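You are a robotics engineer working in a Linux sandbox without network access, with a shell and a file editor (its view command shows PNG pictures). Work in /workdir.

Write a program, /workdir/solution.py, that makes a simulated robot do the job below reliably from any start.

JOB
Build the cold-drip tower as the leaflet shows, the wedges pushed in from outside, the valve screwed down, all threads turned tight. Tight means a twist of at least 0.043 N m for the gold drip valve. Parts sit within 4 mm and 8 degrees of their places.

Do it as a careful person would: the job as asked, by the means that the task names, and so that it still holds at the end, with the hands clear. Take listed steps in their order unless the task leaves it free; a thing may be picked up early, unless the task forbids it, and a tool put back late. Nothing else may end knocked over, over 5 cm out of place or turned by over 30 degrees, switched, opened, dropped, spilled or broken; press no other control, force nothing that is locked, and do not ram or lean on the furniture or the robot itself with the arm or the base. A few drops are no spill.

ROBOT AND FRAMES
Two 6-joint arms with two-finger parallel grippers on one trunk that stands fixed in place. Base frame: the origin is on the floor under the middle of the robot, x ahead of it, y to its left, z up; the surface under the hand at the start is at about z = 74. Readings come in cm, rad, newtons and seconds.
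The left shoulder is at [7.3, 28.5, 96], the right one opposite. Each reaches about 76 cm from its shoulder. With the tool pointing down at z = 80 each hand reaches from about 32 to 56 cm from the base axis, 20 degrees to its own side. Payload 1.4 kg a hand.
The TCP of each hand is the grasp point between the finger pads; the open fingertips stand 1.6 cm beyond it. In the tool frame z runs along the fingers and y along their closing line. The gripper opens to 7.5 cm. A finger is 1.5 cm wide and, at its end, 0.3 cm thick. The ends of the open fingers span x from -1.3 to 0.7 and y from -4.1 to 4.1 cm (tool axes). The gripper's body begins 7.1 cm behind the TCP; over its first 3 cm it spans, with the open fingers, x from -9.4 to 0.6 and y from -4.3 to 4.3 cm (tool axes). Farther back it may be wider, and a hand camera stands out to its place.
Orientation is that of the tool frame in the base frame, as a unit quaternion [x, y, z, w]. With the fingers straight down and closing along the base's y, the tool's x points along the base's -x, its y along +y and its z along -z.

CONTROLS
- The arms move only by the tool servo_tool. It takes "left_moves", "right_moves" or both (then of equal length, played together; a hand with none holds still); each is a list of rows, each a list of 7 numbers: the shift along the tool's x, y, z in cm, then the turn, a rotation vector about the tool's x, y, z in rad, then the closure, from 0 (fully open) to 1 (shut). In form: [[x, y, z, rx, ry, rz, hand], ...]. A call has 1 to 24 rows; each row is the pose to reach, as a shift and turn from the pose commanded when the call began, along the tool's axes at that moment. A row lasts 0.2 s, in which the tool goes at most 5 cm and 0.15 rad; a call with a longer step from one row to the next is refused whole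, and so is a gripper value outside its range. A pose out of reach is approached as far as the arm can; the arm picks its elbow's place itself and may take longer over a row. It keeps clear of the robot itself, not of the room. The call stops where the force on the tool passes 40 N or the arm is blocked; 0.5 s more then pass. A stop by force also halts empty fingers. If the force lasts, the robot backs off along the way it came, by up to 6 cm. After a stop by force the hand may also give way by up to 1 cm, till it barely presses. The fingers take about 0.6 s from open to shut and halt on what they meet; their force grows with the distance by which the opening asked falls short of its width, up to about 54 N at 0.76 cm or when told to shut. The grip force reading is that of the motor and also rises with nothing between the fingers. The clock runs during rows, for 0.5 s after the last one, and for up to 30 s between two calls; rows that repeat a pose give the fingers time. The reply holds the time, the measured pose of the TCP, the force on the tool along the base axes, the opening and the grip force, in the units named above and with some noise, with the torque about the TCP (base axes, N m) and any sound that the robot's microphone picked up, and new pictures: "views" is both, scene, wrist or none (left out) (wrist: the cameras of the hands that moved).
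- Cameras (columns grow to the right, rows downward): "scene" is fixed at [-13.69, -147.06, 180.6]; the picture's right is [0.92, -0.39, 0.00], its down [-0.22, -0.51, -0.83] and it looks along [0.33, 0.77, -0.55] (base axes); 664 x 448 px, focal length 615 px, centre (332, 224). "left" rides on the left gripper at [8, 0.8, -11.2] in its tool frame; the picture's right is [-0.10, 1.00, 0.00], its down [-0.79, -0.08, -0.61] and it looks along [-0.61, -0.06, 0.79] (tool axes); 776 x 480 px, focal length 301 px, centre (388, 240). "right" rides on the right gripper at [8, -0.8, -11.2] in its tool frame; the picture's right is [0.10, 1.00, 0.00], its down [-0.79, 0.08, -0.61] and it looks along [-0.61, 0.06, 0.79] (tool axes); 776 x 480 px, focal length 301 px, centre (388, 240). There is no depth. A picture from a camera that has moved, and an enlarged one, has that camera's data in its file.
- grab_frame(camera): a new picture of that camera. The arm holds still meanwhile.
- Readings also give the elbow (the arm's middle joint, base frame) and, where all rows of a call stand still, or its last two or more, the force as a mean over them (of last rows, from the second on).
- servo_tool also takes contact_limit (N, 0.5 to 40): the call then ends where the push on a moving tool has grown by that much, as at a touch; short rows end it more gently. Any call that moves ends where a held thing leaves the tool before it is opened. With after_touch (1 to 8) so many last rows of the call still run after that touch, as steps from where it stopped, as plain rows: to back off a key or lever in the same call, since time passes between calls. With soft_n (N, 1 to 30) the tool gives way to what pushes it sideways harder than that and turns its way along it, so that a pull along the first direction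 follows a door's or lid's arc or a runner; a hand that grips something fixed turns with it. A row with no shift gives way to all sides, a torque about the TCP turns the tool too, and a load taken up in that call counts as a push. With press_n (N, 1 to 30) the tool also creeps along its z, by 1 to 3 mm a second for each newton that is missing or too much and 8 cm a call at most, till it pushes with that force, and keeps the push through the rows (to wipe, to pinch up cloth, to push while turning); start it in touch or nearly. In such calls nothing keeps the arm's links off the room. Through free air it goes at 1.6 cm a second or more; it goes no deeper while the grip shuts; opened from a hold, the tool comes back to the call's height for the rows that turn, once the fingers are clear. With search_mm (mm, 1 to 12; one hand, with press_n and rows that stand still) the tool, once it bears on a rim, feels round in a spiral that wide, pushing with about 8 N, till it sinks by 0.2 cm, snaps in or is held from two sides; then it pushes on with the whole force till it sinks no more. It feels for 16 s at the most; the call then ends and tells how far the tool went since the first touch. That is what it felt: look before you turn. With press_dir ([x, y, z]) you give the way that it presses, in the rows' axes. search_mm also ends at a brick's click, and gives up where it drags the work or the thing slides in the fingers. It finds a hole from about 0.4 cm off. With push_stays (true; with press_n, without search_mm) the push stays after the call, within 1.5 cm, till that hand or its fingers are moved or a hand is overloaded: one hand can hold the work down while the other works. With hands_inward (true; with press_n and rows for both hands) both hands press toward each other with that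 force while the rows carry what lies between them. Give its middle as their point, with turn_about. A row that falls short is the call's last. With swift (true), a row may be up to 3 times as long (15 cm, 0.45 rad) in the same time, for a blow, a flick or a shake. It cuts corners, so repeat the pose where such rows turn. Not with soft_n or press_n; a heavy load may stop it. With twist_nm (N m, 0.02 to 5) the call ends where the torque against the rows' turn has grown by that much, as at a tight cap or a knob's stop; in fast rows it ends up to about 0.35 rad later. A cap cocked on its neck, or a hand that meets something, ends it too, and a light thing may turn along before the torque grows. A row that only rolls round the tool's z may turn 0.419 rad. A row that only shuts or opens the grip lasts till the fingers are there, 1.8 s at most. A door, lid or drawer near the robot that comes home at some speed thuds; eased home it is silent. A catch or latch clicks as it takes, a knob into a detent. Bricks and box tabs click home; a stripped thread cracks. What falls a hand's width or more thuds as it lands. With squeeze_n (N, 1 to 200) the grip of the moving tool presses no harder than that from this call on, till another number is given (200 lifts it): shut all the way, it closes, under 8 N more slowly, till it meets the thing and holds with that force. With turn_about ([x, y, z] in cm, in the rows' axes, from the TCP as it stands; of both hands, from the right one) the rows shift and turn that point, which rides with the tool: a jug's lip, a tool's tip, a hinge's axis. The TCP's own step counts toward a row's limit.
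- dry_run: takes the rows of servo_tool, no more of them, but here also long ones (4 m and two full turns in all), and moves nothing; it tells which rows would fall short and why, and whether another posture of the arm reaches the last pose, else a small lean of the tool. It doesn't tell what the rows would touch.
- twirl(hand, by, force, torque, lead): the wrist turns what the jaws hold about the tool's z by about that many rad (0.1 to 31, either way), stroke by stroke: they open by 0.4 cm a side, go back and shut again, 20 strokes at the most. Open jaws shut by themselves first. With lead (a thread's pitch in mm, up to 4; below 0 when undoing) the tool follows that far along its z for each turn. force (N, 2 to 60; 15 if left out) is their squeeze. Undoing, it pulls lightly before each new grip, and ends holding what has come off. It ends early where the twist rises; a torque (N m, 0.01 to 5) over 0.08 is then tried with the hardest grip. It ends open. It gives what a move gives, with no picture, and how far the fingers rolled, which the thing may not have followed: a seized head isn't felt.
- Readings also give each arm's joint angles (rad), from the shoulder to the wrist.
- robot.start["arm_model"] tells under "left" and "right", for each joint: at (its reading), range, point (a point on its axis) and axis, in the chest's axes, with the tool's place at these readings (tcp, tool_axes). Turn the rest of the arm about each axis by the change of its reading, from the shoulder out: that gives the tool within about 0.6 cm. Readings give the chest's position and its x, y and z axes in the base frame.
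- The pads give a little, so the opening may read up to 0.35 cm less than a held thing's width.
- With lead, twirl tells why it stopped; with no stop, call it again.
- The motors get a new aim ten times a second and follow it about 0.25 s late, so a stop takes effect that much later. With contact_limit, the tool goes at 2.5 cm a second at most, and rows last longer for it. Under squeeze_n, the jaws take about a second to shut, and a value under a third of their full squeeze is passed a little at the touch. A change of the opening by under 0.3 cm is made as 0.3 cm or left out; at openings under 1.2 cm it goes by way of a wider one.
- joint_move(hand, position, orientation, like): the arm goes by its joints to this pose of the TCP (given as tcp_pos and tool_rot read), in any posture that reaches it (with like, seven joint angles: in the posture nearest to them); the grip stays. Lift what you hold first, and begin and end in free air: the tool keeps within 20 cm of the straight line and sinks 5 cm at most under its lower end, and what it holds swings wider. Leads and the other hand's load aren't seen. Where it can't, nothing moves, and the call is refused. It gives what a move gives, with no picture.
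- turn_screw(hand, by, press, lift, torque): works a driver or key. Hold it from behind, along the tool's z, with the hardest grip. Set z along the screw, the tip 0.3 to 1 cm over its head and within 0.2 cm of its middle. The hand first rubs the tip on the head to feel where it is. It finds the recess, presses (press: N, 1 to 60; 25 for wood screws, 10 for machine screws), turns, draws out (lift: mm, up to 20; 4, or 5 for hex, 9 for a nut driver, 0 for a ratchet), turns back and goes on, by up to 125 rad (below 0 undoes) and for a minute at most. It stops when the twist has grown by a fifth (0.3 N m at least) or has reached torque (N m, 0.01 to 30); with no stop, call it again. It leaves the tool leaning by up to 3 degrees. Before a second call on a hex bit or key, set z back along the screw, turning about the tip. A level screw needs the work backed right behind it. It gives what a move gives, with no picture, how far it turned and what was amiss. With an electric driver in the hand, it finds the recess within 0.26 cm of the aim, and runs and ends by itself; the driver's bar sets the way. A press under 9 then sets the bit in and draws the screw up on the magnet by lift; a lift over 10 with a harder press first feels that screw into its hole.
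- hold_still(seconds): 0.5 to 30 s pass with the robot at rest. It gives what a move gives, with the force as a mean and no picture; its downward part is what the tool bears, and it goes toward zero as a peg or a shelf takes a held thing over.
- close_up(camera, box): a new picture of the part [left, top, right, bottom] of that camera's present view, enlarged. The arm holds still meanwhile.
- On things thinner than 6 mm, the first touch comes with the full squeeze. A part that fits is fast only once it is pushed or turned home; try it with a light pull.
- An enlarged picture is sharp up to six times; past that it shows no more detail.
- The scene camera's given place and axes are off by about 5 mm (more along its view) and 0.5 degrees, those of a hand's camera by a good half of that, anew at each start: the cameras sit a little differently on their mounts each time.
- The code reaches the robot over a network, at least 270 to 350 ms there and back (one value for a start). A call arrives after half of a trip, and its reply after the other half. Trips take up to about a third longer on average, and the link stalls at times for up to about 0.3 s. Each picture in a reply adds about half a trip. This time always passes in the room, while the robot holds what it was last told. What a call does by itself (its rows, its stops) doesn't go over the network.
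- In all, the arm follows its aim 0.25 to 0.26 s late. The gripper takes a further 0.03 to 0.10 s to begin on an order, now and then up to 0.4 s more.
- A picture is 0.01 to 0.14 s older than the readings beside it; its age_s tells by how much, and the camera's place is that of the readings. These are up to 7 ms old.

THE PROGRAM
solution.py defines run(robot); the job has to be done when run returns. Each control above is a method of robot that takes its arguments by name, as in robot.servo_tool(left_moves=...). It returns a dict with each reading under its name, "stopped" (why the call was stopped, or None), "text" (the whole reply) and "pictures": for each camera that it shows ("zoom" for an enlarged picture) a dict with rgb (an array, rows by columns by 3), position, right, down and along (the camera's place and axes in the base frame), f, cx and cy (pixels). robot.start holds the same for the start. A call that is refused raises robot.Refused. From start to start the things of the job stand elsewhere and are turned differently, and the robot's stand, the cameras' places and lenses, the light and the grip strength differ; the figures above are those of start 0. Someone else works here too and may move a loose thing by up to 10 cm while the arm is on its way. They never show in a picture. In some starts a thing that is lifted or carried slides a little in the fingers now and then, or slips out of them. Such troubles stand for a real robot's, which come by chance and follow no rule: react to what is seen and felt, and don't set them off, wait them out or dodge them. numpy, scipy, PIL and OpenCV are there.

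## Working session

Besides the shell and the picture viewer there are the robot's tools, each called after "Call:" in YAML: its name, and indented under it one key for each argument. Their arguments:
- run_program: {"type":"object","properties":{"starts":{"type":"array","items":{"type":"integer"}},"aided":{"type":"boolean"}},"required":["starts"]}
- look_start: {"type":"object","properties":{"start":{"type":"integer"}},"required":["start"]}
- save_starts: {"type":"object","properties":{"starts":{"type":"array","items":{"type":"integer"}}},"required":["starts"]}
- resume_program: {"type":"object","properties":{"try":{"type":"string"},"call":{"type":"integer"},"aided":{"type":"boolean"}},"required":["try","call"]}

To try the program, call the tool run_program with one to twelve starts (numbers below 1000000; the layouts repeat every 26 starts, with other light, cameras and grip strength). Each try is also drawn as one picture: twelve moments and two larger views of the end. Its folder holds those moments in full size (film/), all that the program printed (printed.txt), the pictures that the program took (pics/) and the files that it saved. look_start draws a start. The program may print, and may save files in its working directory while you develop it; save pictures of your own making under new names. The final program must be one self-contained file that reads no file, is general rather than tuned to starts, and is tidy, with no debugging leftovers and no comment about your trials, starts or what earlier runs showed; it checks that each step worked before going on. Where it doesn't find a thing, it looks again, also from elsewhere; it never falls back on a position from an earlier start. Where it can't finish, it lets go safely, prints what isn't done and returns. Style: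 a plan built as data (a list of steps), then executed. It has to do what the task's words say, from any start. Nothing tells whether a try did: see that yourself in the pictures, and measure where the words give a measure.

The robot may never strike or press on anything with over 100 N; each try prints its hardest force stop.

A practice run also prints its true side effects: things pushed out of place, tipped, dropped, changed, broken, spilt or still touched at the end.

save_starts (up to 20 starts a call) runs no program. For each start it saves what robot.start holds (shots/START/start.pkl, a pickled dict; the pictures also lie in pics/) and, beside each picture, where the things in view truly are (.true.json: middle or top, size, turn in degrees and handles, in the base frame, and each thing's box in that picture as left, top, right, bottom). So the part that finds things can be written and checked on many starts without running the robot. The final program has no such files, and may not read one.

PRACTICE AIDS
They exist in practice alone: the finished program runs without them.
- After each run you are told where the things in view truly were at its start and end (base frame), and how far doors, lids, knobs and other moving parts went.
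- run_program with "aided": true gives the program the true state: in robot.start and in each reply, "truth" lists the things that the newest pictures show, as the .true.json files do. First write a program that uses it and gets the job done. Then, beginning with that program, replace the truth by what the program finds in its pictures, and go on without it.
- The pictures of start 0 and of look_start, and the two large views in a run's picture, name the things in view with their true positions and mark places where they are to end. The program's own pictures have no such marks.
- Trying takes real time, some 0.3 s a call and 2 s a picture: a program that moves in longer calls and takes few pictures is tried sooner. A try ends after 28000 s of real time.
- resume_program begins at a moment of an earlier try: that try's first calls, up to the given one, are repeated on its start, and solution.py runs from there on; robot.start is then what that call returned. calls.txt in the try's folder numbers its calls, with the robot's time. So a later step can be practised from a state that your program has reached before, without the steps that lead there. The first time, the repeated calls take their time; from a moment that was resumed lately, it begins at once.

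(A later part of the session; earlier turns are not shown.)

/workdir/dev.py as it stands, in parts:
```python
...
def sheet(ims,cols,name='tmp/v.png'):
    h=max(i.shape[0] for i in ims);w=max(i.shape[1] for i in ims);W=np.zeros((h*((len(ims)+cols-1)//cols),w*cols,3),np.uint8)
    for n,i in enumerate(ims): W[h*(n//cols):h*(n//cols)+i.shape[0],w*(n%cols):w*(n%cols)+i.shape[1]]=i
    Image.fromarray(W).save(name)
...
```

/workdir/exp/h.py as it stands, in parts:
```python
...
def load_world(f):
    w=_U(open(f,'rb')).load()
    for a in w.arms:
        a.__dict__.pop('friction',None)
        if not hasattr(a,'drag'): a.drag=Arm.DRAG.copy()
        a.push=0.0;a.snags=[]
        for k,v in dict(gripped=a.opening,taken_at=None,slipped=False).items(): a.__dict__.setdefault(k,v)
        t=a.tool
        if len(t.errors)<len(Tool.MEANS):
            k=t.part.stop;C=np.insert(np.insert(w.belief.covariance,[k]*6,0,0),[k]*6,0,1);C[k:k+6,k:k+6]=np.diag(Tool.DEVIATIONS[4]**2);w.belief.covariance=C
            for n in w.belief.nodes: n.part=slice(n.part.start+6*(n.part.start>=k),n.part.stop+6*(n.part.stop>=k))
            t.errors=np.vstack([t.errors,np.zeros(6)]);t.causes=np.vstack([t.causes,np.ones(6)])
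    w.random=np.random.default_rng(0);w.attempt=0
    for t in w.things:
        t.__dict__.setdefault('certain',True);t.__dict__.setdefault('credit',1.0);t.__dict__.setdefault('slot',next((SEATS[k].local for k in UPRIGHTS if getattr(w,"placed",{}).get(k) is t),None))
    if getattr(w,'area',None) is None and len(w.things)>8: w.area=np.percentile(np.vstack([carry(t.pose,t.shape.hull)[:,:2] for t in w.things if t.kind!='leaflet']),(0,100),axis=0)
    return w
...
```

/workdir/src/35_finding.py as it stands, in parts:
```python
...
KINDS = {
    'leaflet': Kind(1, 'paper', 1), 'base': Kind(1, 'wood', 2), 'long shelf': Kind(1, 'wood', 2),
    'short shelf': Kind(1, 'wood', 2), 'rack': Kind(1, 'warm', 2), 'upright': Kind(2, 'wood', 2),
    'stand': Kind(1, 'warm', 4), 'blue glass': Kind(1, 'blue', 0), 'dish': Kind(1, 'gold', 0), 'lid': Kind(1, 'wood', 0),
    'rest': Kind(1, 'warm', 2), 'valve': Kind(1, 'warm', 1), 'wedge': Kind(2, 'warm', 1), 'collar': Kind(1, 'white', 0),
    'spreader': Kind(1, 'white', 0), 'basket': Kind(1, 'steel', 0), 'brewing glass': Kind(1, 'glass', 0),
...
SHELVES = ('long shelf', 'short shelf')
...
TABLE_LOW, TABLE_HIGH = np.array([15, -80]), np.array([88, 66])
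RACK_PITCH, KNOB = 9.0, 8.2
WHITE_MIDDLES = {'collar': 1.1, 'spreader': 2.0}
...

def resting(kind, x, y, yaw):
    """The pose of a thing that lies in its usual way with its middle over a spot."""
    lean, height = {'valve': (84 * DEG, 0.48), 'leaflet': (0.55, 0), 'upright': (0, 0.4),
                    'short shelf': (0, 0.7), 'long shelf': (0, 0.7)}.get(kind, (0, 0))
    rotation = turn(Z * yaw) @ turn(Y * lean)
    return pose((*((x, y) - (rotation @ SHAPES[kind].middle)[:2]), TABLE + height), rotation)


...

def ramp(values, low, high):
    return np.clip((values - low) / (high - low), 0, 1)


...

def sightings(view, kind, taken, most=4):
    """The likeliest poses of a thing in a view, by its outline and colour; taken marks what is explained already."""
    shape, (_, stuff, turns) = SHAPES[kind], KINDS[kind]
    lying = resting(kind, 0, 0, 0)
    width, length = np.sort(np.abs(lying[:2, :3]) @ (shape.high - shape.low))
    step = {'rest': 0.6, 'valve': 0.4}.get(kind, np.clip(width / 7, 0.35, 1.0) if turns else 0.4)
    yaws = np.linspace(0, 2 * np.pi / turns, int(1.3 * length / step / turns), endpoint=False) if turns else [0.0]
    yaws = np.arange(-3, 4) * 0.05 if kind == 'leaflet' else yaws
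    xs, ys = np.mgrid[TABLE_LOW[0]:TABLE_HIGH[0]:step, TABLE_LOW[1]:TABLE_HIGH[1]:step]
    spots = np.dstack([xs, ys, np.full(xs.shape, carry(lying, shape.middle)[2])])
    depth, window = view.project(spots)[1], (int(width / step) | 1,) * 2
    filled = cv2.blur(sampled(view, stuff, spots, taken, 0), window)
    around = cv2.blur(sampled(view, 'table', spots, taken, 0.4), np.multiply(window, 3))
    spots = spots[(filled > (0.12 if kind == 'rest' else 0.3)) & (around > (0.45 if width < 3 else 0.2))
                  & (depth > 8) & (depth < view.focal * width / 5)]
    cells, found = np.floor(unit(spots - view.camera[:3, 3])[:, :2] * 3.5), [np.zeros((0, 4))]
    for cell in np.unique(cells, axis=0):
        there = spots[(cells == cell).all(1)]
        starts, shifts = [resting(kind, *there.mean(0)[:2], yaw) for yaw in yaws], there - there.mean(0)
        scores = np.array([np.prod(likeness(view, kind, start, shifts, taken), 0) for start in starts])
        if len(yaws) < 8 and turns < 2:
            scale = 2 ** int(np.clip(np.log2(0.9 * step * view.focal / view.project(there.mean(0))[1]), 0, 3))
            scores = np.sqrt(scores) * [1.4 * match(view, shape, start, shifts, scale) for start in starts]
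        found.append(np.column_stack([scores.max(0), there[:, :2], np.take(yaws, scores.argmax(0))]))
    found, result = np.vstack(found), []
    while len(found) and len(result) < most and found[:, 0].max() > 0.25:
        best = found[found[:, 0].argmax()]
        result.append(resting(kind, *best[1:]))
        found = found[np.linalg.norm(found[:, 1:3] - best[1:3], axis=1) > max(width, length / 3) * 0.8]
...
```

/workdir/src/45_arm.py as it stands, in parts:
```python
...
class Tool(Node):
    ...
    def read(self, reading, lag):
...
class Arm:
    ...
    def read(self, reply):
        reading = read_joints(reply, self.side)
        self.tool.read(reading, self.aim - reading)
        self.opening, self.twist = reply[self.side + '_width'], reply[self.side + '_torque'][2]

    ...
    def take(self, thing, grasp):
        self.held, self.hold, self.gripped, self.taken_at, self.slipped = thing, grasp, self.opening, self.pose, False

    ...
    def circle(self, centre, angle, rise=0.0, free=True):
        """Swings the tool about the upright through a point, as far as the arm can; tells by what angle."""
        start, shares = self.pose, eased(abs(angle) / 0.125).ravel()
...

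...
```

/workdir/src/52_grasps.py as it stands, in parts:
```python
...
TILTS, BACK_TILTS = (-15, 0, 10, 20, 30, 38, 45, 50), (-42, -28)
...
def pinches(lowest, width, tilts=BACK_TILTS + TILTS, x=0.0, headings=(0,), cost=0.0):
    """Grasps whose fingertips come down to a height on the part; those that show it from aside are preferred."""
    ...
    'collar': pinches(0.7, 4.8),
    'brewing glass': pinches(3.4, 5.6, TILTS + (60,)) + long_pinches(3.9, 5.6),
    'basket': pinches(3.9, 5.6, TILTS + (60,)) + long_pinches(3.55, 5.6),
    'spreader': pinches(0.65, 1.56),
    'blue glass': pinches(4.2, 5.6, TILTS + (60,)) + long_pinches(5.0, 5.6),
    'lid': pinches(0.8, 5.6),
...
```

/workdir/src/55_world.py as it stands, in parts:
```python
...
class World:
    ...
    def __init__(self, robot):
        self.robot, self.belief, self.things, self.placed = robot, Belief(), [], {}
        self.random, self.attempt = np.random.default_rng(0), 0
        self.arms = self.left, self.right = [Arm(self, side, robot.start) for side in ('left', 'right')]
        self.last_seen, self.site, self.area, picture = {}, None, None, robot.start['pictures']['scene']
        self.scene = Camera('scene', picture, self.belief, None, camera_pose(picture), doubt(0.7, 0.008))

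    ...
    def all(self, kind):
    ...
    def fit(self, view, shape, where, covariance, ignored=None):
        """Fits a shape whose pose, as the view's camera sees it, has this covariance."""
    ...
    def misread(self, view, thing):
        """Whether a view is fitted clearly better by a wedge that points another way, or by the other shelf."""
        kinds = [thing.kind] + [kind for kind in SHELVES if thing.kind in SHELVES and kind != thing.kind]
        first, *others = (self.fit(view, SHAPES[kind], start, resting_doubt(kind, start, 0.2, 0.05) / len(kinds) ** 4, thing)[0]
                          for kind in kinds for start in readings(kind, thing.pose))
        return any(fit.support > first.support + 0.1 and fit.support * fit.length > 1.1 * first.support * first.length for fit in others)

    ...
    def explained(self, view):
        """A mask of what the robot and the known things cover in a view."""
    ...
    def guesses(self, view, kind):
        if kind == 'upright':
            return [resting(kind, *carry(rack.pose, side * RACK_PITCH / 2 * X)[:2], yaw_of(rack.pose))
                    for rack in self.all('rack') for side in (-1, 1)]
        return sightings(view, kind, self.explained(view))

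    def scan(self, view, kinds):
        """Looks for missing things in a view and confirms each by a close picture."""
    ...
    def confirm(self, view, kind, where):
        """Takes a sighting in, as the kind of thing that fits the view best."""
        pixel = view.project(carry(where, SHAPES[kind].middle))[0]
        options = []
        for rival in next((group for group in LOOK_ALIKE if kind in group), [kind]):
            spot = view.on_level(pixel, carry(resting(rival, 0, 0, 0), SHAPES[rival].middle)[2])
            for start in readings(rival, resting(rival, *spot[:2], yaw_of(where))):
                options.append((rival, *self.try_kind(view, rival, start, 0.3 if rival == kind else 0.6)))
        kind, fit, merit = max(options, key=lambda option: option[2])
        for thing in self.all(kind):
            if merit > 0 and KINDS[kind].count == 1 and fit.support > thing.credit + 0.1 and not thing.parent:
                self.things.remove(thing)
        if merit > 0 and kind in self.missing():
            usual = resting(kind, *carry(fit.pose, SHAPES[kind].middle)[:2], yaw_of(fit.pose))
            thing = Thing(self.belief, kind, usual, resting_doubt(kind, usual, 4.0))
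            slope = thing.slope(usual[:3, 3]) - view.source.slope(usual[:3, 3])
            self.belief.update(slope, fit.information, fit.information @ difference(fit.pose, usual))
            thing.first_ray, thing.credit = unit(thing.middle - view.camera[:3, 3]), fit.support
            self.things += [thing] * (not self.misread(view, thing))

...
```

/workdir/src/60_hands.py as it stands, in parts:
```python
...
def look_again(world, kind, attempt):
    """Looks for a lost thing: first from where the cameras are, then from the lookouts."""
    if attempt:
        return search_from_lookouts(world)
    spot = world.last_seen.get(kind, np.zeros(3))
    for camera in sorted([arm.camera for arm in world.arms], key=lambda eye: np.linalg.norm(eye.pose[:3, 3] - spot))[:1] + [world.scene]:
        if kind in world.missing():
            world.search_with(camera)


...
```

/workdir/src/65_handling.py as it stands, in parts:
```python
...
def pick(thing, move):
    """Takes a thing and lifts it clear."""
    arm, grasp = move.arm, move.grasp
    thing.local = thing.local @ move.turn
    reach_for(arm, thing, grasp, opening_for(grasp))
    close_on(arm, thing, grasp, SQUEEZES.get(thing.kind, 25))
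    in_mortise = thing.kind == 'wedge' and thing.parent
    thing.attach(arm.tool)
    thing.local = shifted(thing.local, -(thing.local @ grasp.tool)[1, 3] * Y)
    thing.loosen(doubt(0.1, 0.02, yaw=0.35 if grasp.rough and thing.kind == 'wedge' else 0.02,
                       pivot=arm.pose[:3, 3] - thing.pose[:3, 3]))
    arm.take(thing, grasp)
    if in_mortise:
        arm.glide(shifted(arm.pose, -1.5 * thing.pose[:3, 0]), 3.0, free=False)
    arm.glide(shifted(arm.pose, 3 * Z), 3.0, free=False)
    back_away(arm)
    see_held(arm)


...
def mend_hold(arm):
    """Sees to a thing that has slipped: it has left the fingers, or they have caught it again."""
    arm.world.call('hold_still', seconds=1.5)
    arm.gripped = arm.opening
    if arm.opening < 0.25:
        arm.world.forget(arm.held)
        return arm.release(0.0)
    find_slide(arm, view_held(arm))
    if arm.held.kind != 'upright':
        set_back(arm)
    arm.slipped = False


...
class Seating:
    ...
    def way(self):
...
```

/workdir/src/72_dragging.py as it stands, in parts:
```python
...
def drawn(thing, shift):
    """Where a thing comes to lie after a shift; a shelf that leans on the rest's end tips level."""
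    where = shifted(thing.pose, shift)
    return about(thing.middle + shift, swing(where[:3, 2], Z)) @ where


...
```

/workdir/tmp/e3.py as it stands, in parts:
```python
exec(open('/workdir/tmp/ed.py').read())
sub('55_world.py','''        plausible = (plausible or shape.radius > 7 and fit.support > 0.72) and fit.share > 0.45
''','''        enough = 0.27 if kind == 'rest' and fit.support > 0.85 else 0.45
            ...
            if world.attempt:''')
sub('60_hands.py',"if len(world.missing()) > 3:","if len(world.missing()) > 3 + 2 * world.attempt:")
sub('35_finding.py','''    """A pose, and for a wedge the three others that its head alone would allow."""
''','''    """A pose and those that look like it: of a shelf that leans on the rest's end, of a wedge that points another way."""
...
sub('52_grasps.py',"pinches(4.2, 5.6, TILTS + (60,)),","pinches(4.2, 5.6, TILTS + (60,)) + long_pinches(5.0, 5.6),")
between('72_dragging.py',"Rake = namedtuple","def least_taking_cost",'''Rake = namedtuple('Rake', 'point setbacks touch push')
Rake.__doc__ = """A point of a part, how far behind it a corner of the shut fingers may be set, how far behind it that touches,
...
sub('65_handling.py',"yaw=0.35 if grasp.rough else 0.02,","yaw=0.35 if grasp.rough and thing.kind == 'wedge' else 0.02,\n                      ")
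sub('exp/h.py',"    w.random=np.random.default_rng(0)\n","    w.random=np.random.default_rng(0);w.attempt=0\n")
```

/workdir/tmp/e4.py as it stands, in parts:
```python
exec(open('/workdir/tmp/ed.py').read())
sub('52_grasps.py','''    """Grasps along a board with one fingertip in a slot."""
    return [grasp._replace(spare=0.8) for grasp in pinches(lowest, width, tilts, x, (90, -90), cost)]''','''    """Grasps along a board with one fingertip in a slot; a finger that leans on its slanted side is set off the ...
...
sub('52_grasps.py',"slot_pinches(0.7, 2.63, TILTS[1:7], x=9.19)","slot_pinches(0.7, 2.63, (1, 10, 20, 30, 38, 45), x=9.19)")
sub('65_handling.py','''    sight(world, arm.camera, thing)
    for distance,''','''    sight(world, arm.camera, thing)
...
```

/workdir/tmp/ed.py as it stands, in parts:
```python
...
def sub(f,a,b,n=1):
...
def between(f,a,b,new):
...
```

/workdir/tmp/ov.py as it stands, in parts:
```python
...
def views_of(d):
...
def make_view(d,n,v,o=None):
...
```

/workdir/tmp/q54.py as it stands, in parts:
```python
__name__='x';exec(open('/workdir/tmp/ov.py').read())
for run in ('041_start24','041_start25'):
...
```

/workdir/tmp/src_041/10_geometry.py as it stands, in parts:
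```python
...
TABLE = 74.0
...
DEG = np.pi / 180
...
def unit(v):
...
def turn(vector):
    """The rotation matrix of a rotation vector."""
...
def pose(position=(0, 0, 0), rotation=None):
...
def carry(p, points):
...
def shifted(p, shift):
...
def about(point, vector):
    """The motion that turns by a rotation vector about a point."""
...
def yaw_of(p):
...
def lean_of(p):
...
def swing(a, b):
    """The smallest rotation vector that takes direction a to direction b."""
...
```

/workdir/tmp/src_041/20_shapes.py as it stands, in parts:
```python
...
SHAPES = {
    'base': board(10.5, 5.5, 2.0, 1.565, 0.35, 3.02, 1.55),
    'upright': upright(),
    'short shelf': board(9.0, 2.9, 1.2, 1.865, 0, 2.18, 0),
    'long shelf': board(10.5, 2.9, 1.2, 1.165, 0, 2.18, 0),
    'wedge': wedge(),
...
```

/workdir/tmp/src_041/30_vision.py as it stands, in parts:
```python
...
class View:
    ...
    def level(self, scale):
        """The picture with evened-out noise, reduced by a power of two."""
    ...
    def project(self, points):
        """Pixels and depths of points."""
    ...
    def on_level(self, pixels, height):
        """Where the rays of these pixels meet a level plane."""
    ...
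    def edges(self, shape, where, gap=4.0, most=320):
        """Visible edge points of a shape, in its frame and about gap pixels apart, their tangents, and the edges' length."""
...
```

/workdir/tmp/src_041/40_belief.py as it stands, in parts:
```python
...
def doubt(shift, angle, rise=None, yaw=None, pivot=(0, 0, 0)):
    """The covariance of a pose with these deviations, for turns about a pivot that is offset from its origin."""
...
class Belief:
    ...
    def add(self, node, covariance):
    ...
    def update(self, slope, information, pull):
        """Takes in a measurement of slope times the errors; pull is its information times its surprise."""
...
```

```bash
cd /workdir && grep -B3 -A5 "blue glass has slipped" runs/041_start63/log.txt | cut -c1-140; grep -n "def has_lost_hold" -B2 -A32 src/45_arm.py; ls runs/041_start63/w_* | tail -5; python3 - <<'EOF'
import glob,re,collections
C=collections.Counter()
for d in sorted(glob.glob('/workdir/runs/039_*')+glob.glob('/workdir/runs/04*')):
    C.update({re.sub(r'^.*TROUBLE ','',l.strip()) for l in open(d+'/log.txt') if 'TROUBLE' in l})
print(C.most_common())
EOF
```

```text
1262 1864.4   held [ 3.21  0.42  1.   -8.89  3.24  4.14] w 5.55
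1262 1864.4 PLACE blue glass
1265 1877.5 !! servo_tool stopped in row 8 (right hand): the held thing left the tool; the commanded pose is now the measured one None
1267 1879.4 TROUBLE the blue glass has slipped
1275 1891.3   searched right [ 45. -36. 104.] missing ['blue glass'] unsure []
1285 1891.3   searched scene [ -1.  -7. 218.] missing ['blue glass'] unsure []
1300 1904.5   searched scene [ -1.  -7. 218.] missing ['blue glass'] unsure []
1308 1914.5   searched left [ 23.  46. 106.] missing ['blue glass'] unsure []
1317 1921.5   searched right [ 23. -46. 106.] missing ['blue glass'] unsure []
201-        self.held, self.hold, self.gripped, self.taken_at, self.slipped = thing, grasp, self.opening, self.pose, False
202-
203:    def has_lost_hold(self):
204-        return self.opening < 0.8 * self.gripped - 0.3
205-
206-    def slip(self):
207-        self.slipped = True
208-        raise Trouble(f'the {self.held.kind} has slipped')
209-
210-    def release(self, opening):
211-        self.held, self.slipped = None, False
212-        self.grip(opening)
213-
214-    def follow(self, path, free=True):
215-        """Moves through rows of true joint angles; in free air it learns the joints' friction from the move.
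216-
217-        A lag that is the same both ways is no friction: it means that the commanded pose is not the believed one."""
218-        if np.isnan(path).any():
219-            raise Trouble(f'the {self.side} arm cannot reach there')
220-        tool, before = self.tool, self.tool.reading
221-        readings = tool.readings_for(np.vstack([tool.joints, path]))
222-        readings = readings[1:] - readings[0] + before
223-        aims, turning_point, way, resting = [], before, np.zeros(6), self.resting_aim()
224-        for row, (reading, ahead) in enumerate(zip([before, *readings], [readings[min(3, len(path) - 1)], *readings])):
225-            moved = ahead - turning_point
226-            going = (np.abs(moved) > 0.001) | (moved * way > 0)
227-            way, turning_point = np.where(going, np.sign(moved), way), np.where(going, reading, turning_point)
228-            friction = self.friction(reading)
229-            pull = tool.errors[2] * (way - tool.side) + np.where(way > 0, friction[1], friction[0])
230-            aims.append(np.where(way == 0, resting, reading + pull + (friction.mean(0) - pull) * max(0.45 - 0.15 * row, 0)))
231-        self.send(aims + aims[-1:] * 2)
232-        if free:
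233-            stuck = (tool.reading - before) * way < 0.001 + tool.errors[2] * (1 - way * tool.side)
234-            surprise = np.clip(self.aim - tool.reading + stuck * way * 0.003 - friction, -0.012, 0.012)
235-            self.drag = np.clip(self.drag + 0.3 * surprise * [way < 0, way > 0], self.DRAG - 0.012, self.DRAG + 0.012)
runs/041_start63/w_1229_second-wedge_1807.1.pkl
runs/041_start63/w_1248_press-the-second-wedge-home_1840.3.pkl
runs/041_start63/w_3568_blue-glass_4285.1.pkl
runs/041_start63/w_3571_clear-the-left-hand_4293.6.pkl
runs/041_start63/w_3574_clear-the-right-hand_4302.2.pkl
[('the wedge has been moved', 5), ('the wedge is not where it was', 5), ('the short shelf has slipped', 4), ('the collar is not where it was', 3), ('the dish is not where it was', 2), ('the lid has been moved', 2), ('the short shelf cannot go into its place as it is held', 2), ('the left arm cannot reach there', 2), ('the carafe has been moved', 2), ('no hand can bring the wedge to its place', 2), ('the collar has been moved', 2), ('the rack has been moved', 2), ('no hand can bring the upright to its place', 2), ('no hand can bring the short shelf to its place', 2), ('the valve has been moved', 2), ('the upright does not go into its place', 1), ('the tower has moved', 1), ('the right arm cannot reach there', 1), ('the tower is not to be seen', 1), ('the fingers do not get to the base', 1), ('the dish has slipped', 1), ('the fingers do not get to the short shelf', 1), ('the fingers do not get to the long shelf', 1), ('the fingers do not get to the valve', 1), ('the right arm was stopped: it was held back', 1), ('the long shelf has been moved', 1), ('the short shelf does not go into its place', 1), ('the valve is not to be seen in the fingers', 1), ('the valve has slipped', 1), ('the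 valve does not go into its place', 1), ('the valve is not where it was', 1), ('the basket has been moved', 1), ('the base is not where it was', 1), ('the brewing glass has been moved', 1), ('the collar does not sit in its place', 1), ('no hand can bring the lid to its place', 1), ('the long shelf has slipped', 1), ('the base cannot go into its place as it is held', 1), ('the short shelf has been moved', 1), ('the dish has been moved', 1), ('the upright is not to be seen', 1), ('the upright is not to be seen in its place', 1), ('the basket is not where it was', 1), ('the base has slipped', 1), ('the blue glass has slipped', 1), ('the spreader has been moved', 1), ('the blue glass is not to be seen', 1), ('the brewing glass has slipped', 1)]
```

```bash
cd /workdir && cat > tmp/e5.py <<'EOF'
exec(open('/workdir/tmp/ed.py').read())
between('35_finding.py','def resting(kind','def ramp(','''def resting(kind, x, y, yaw, tipped=False):
    """The pose of a thing that lies in its usual way, or tipped over, with its middle over a spot."""
    lean, height = TIPPED[kind] if tipped else USUAL.get(kind, (0, 0))
    rotation = turn(Z * yaw) @ turn(Y * lean * DEG)
    return pose((*((x, y) - (rotation @ SHAPES[kind].middle)[:2]), TABLE + height), rotation)


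def is_tipped(kind, where):
    return kind in TIPPED and lean_of(where) > 0.5


def resting_doubt(kind, where, shift=1.0, yaw=0.2):
    """How far a thing that rests on the table may be from its usual pose."""
    if is_tipped(kind, where):
        return doubt(shift, 0.05, 0.1, 0.2, where[:3, :3] @ SHAPES[kind].middle)
    rise, lean = {'valve': (0.04, 0.07), 'leaflet': (1.5, 0.05), 'upright': (0.03, 0.006), 'short shelf': (0.6, 0.1),
                  'long shelf': (0.6, 0.1)}.get(kind, (0.01, 0.002))
    pivot = where[:3, :3] @ (KNOB * Z if kind == 'valve' else SHAPES[kind].middle * (1, 1, 0))
    return doubt(shift, lean, rise, yaw if KINDS[kind].turns else 1e-3, pivot)


def readings(kind, where, fallen=False):
    """A pose and those that look like it: a shelf may lean, a wedge point another way, a vessel that has fallen lie any way."""
    middle = carry(where, SHAPES[kind].middle)
    if kind in SHELVES:
        return [about(middle, roll * where[:3, 0]) @ where for roll in (0, -0.27, 0.27)]
    if fallen and kind in TIPPED:
        return [where] + [resting(kind, *middle[:2], step * np.pi / 6, tipped=step > 0) for step in range(13)]
    return [about(carry(where, -X), Z * quarter * np.pi / 2) @ where for quarter in range(4 if kind == 'wedge' else 1)]


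''')
sub('35_finding.py','''RACK_PITCH, KNOB''','''# The lean in degrees and the height of things as they lie.
USUAL = {'valve': (84, 0.48), 'leaflet': (31.5, 0), 'upright': (0, 0.4), 'short shelf': (0, 0.7), 'long shelf': (0, 0.7)}
TIPPED = {'blue glass': (90, 2.8), 'carafe': (90, 2.5), 'brewing glass': (70, 1.7), 'basket': (73, 1.55), 'collar': (38, 0.8)}
RACK_PITCH, KNOB''')
sub('35_finding.py','def sightings(view, kind, taken, most=4):','def sightings(view, kind, taken, tipped=False, most=4):')
sub('35_finding.py','''    lying = resting(kind, 0, 0, 0)
''','''    lying = resting(kind, 0, 0, 0, tipped)
''')
sub('35_finding.py',"yaws = np.arange(-3, 4) * 0.05 if kind == 'leaflet' else yaws","yaws = np.arange(-3, 4) * 0.05 if kind == 'leaflet' else np.arange(16) * np.pi / 8 if tipped else yaws")
sub('35_finding.py',"[resting(kind, *there.mean(0)[:2], yaw) for yaw in yaws]","[resting(kind, *there.mean(0)[:2], yaw, tipped) for yaw in yaws]")
sub('35_finding.py',"if len(yaws) < 8 and turns < 2:","if tipped or len(yaws) < 8 and turns < 2:")
sub('55_world.py',"self.random, self.attempt = np.random.default_rng(0), 0","self.random, self.attempt, self.fallen = np.random.default_rng(0), 0, set()")
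sub('55_world.py','''        """Whether a view is fitted clearly better by a wedge that points another way, or by the other shelf."""''','''        """Whether a view is fitted clearly better by another reading of a thing's pose, or by the other shelf."""''')
sub('55_world.py',"for start in readings(kind, thing.pose))","for start in readings(kind, thing.pose, kind in self.fallen))")
sub('55_world.py','''        return sightings(view, kind, self.explained(view))''','''        postures = (False, True) if kind in self.fallen and kind in TIPPED else (False,)
        return [guess for tipped in postures for guess in sightings(view, kind, self.explained(view), tipped)]''')
sub('55_world.py','''            spot = view.on_level(pixel, carry(resting(rival, 0, 0, 0), SHAPES[rival].middle)[2])
            for start in readings(rival, resting(rival, *spot[:2], yaw_of(where))):''','''            tipped = rival == kind and is_tipped(kind, where)
            spot = view.on_level(pixel, carry(resting(rival, 0, 0, 0, tipped), SHAPES[rival].middle)[2])
            for start in readings(rival, resting(rival, *spot[:2], yaw_of(where), tipped), rival in self.fallen):''')
sub('55_world.py',"[:2], yaw_of(fit.pose))\n            thing = Thing","[:2], yaw_of(fit.pose), is_tipped(kind, fit.pose))\n            thing = Thing")
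sub('60_hands.py','''    """Looks for a lost thing: first from where the cameras are, then from the lookouts."""
    if attempt:''','''    """Looks for a lost thing: first from where the cameras are, then from the lookouts, at last also for its having fallen."""
    if attempt > 1:
        world.fallen.add(kind)
    if attempt:''')
sub('65_handling.py','''    arm.gripped = arm.opening
    if arm.opening < 0.25:''','''    arm.world.fallen.add(arm.held.kind)
    arm.gripped = arm.opening
    if arm.opening < 0.25:''')
sub('65_handling.py','''    arm.take(thing, grasp)
''','''    arm.take(thing, grasp)
    arm.world.fallen.discard(thing.kind)
''')
sub('52_grasps.py',"'blue glass': pinches(4.2, 5.6, TILTS + (60,))","'blue glass': pinches(3.2, 5.6, TILTS) + pinches(4.2, 5.6, BACK_TILTS + TILTS + (60,), cost=0.5)")
sub('52_grasps.py',"pinches(3.4, 5.6, TILTS + (60,))","pinches(3.4, 5.6, BACK_TILTS + TILTS + (60,))")
sub('52_grasps.py',"pinches(3.9, 5.6, TILTS + (60,))","pinches(3.9, 5.6, BACK_TILTS + TILTS + (60,))")
sub('72_dragging.py','''a shelf that leans on the rest's end tips level."""
    where = shifted(thing.pose, shift)
    return about(thing.middle + shift, swing(where[:3, 2], Z)) @ where''','''a shelf that leans on the rest's end tips level if it is pushed up onto it."""
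    where = shifted(thing.pose, shift)
    uphill = lean_of(where) > 0.1 and shift @ unit(where[:3, 2] * (1, 1, 0)) < -1.9
    return about(thing.middle + shift, uphill * swing(where[:3, 2], Z)) @ where''')
sub('exp/h.py',";w.attempt=0\n",";w.attempt=0;w.__dict__.setdefault('fallen',set())\n")
EOF
python3 tmp/e5.py; ./build.sh exp/h.py; grep -n "^def yaw_of" -A4 src/10_geometry.py; cat > tmp/q57.py <<'EOF'
"""tipped search on recorded whole views: RUN snapshot kind n0 n1"""
__name__='x';exec(open('/workdir/tmp/ov.py').read())
import time
d='/workdir/runs/'+sys.argv[1];V=views_of(d);w=load_world(glob.glob(d+'/w_%s*'%sys.argv[2])[0]);kind=sys.argv[3];w.fallen={kind}
w.things=[t for t in w.things if t.kind!=kind];ims=[]
for n in V:
    if int(sys.argv[4])<n<int(sys.argv[5]) and len(V[n]['obs'])>1:
        view=make_view(d,n,V[n],V[n]['obs'][-1]);view.source=type('S',(),{'pose':view.camera,'slope':staticmethod(lambda p:np.zeros((6,len(w.belief.covariance))))})
        w.picture=lambda *a:view;t0=time.time();w.scan(view,[kind]);T=w.all(kind)
        print(n,V[n]['cam'],'%.0fs'%(time.time()-t0),[(t.middle.round(1).tolist(),round(lean_of(t.pose)/DEG),round(yaw_of(t.pose)/DEG),round(t.credit,2)) for t in T]);w.things=[t for t in w.things if t.kind!=kind]
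        if T and len(ims)<4:
            im=view.rgb.copy()
            for u in view.project(carry(T[0].pose,view.edges(T[0].shape,T[0].pose,gap=5)[0]))[0]: cv2.circle(im,tuple(u.round().astype(int).tolist()),0,(0,255,0),-1)
            c=view.project(T[0].middle)[0];ims.append(cv2.resize(cv2.getRectSubPix(im,(130,130),tuple(c.tolist())),None,fx=3,fy=3))
sheet(ims,4)
EOF
python3 tmp/q57.py 041_start63 1248 "blue glass" 1267 1370
```

```text
93:def yaw_of(p):
94-    return np.arctan2(p[1, 0], p[0, 0])
95-
96-
97-def lean_of(p):
1276 scene 0s []
1288 scene 2s [([70.6, -43.6, 76.8], 88, -70, np.float64(0.71))]
1302 left 0s []
1310 right 0s []
1319 left 0s []
1326 right 3s [([70.7, -43.4, 76.8], 89, -64, np.float64(0.72))]
1333 left 0s []
1342 left 0s []
1351 right 0s []
1364 right 3s [([70.8, -43.5, 76.8], 90, -59, np.float64(0.83))]
```

View /workdir/tmp/v.png

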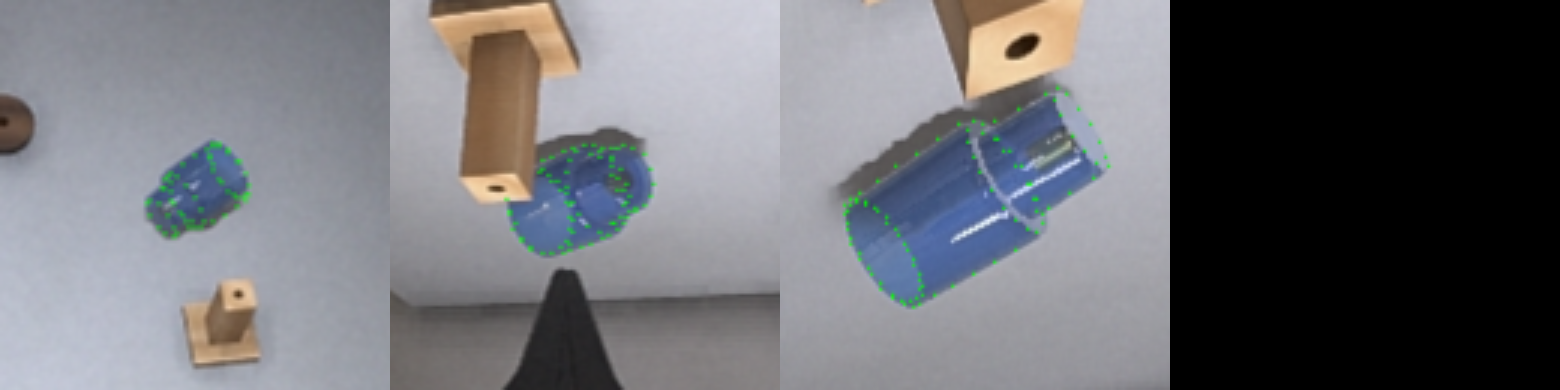

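```bash
cd /workdir && ls && wc -l src/*.py solution.py
```

```text
__pycache__
build.sh
dev.py
exp
pics
runs
shots
solution.py
src
start0
tmp
   113 src/10_geometry.py
    54 src/15_kinematics.py
   211 src/20_shapes.py
   222 src/30_vision.py
   144 src/35_finding.py
   107 src/40_belief.py
   310 src/45_arm.py
   141 src/50_planning.py
   193 src/52_grasps.py
   322 src/55_world.py
   112 src/60_hands.py
   522 src/65_handling.py
    89 src/70_site.py
   117 src/72_dragging.py
   144 src/75_jobs.py
    77 src/80_fasteners.py
    63 src/90_plan.py
  3060 solution.py
  6001 total
```

```bash
cd /workdir
rm -rf tmp/src_042; cp -r src tmp/src_042; cat build.sh; ./build.sh exp/h.py; python3 -m py_compile solution.py && echo ok; (timeout 560 python3 tmp/dry.py 20 22 2>&1 | tail -12)
```

```text
#!/bin/bash
# usage: build.sh [extra files appended]
cd /workdir && cat src/*.py "$@" > solution.py && python3 -m py_compile solution.py
ok
20: robot 1756s pics 592 cpu 161s []
22: robot 1821s pics 600 cpu 151s []
```

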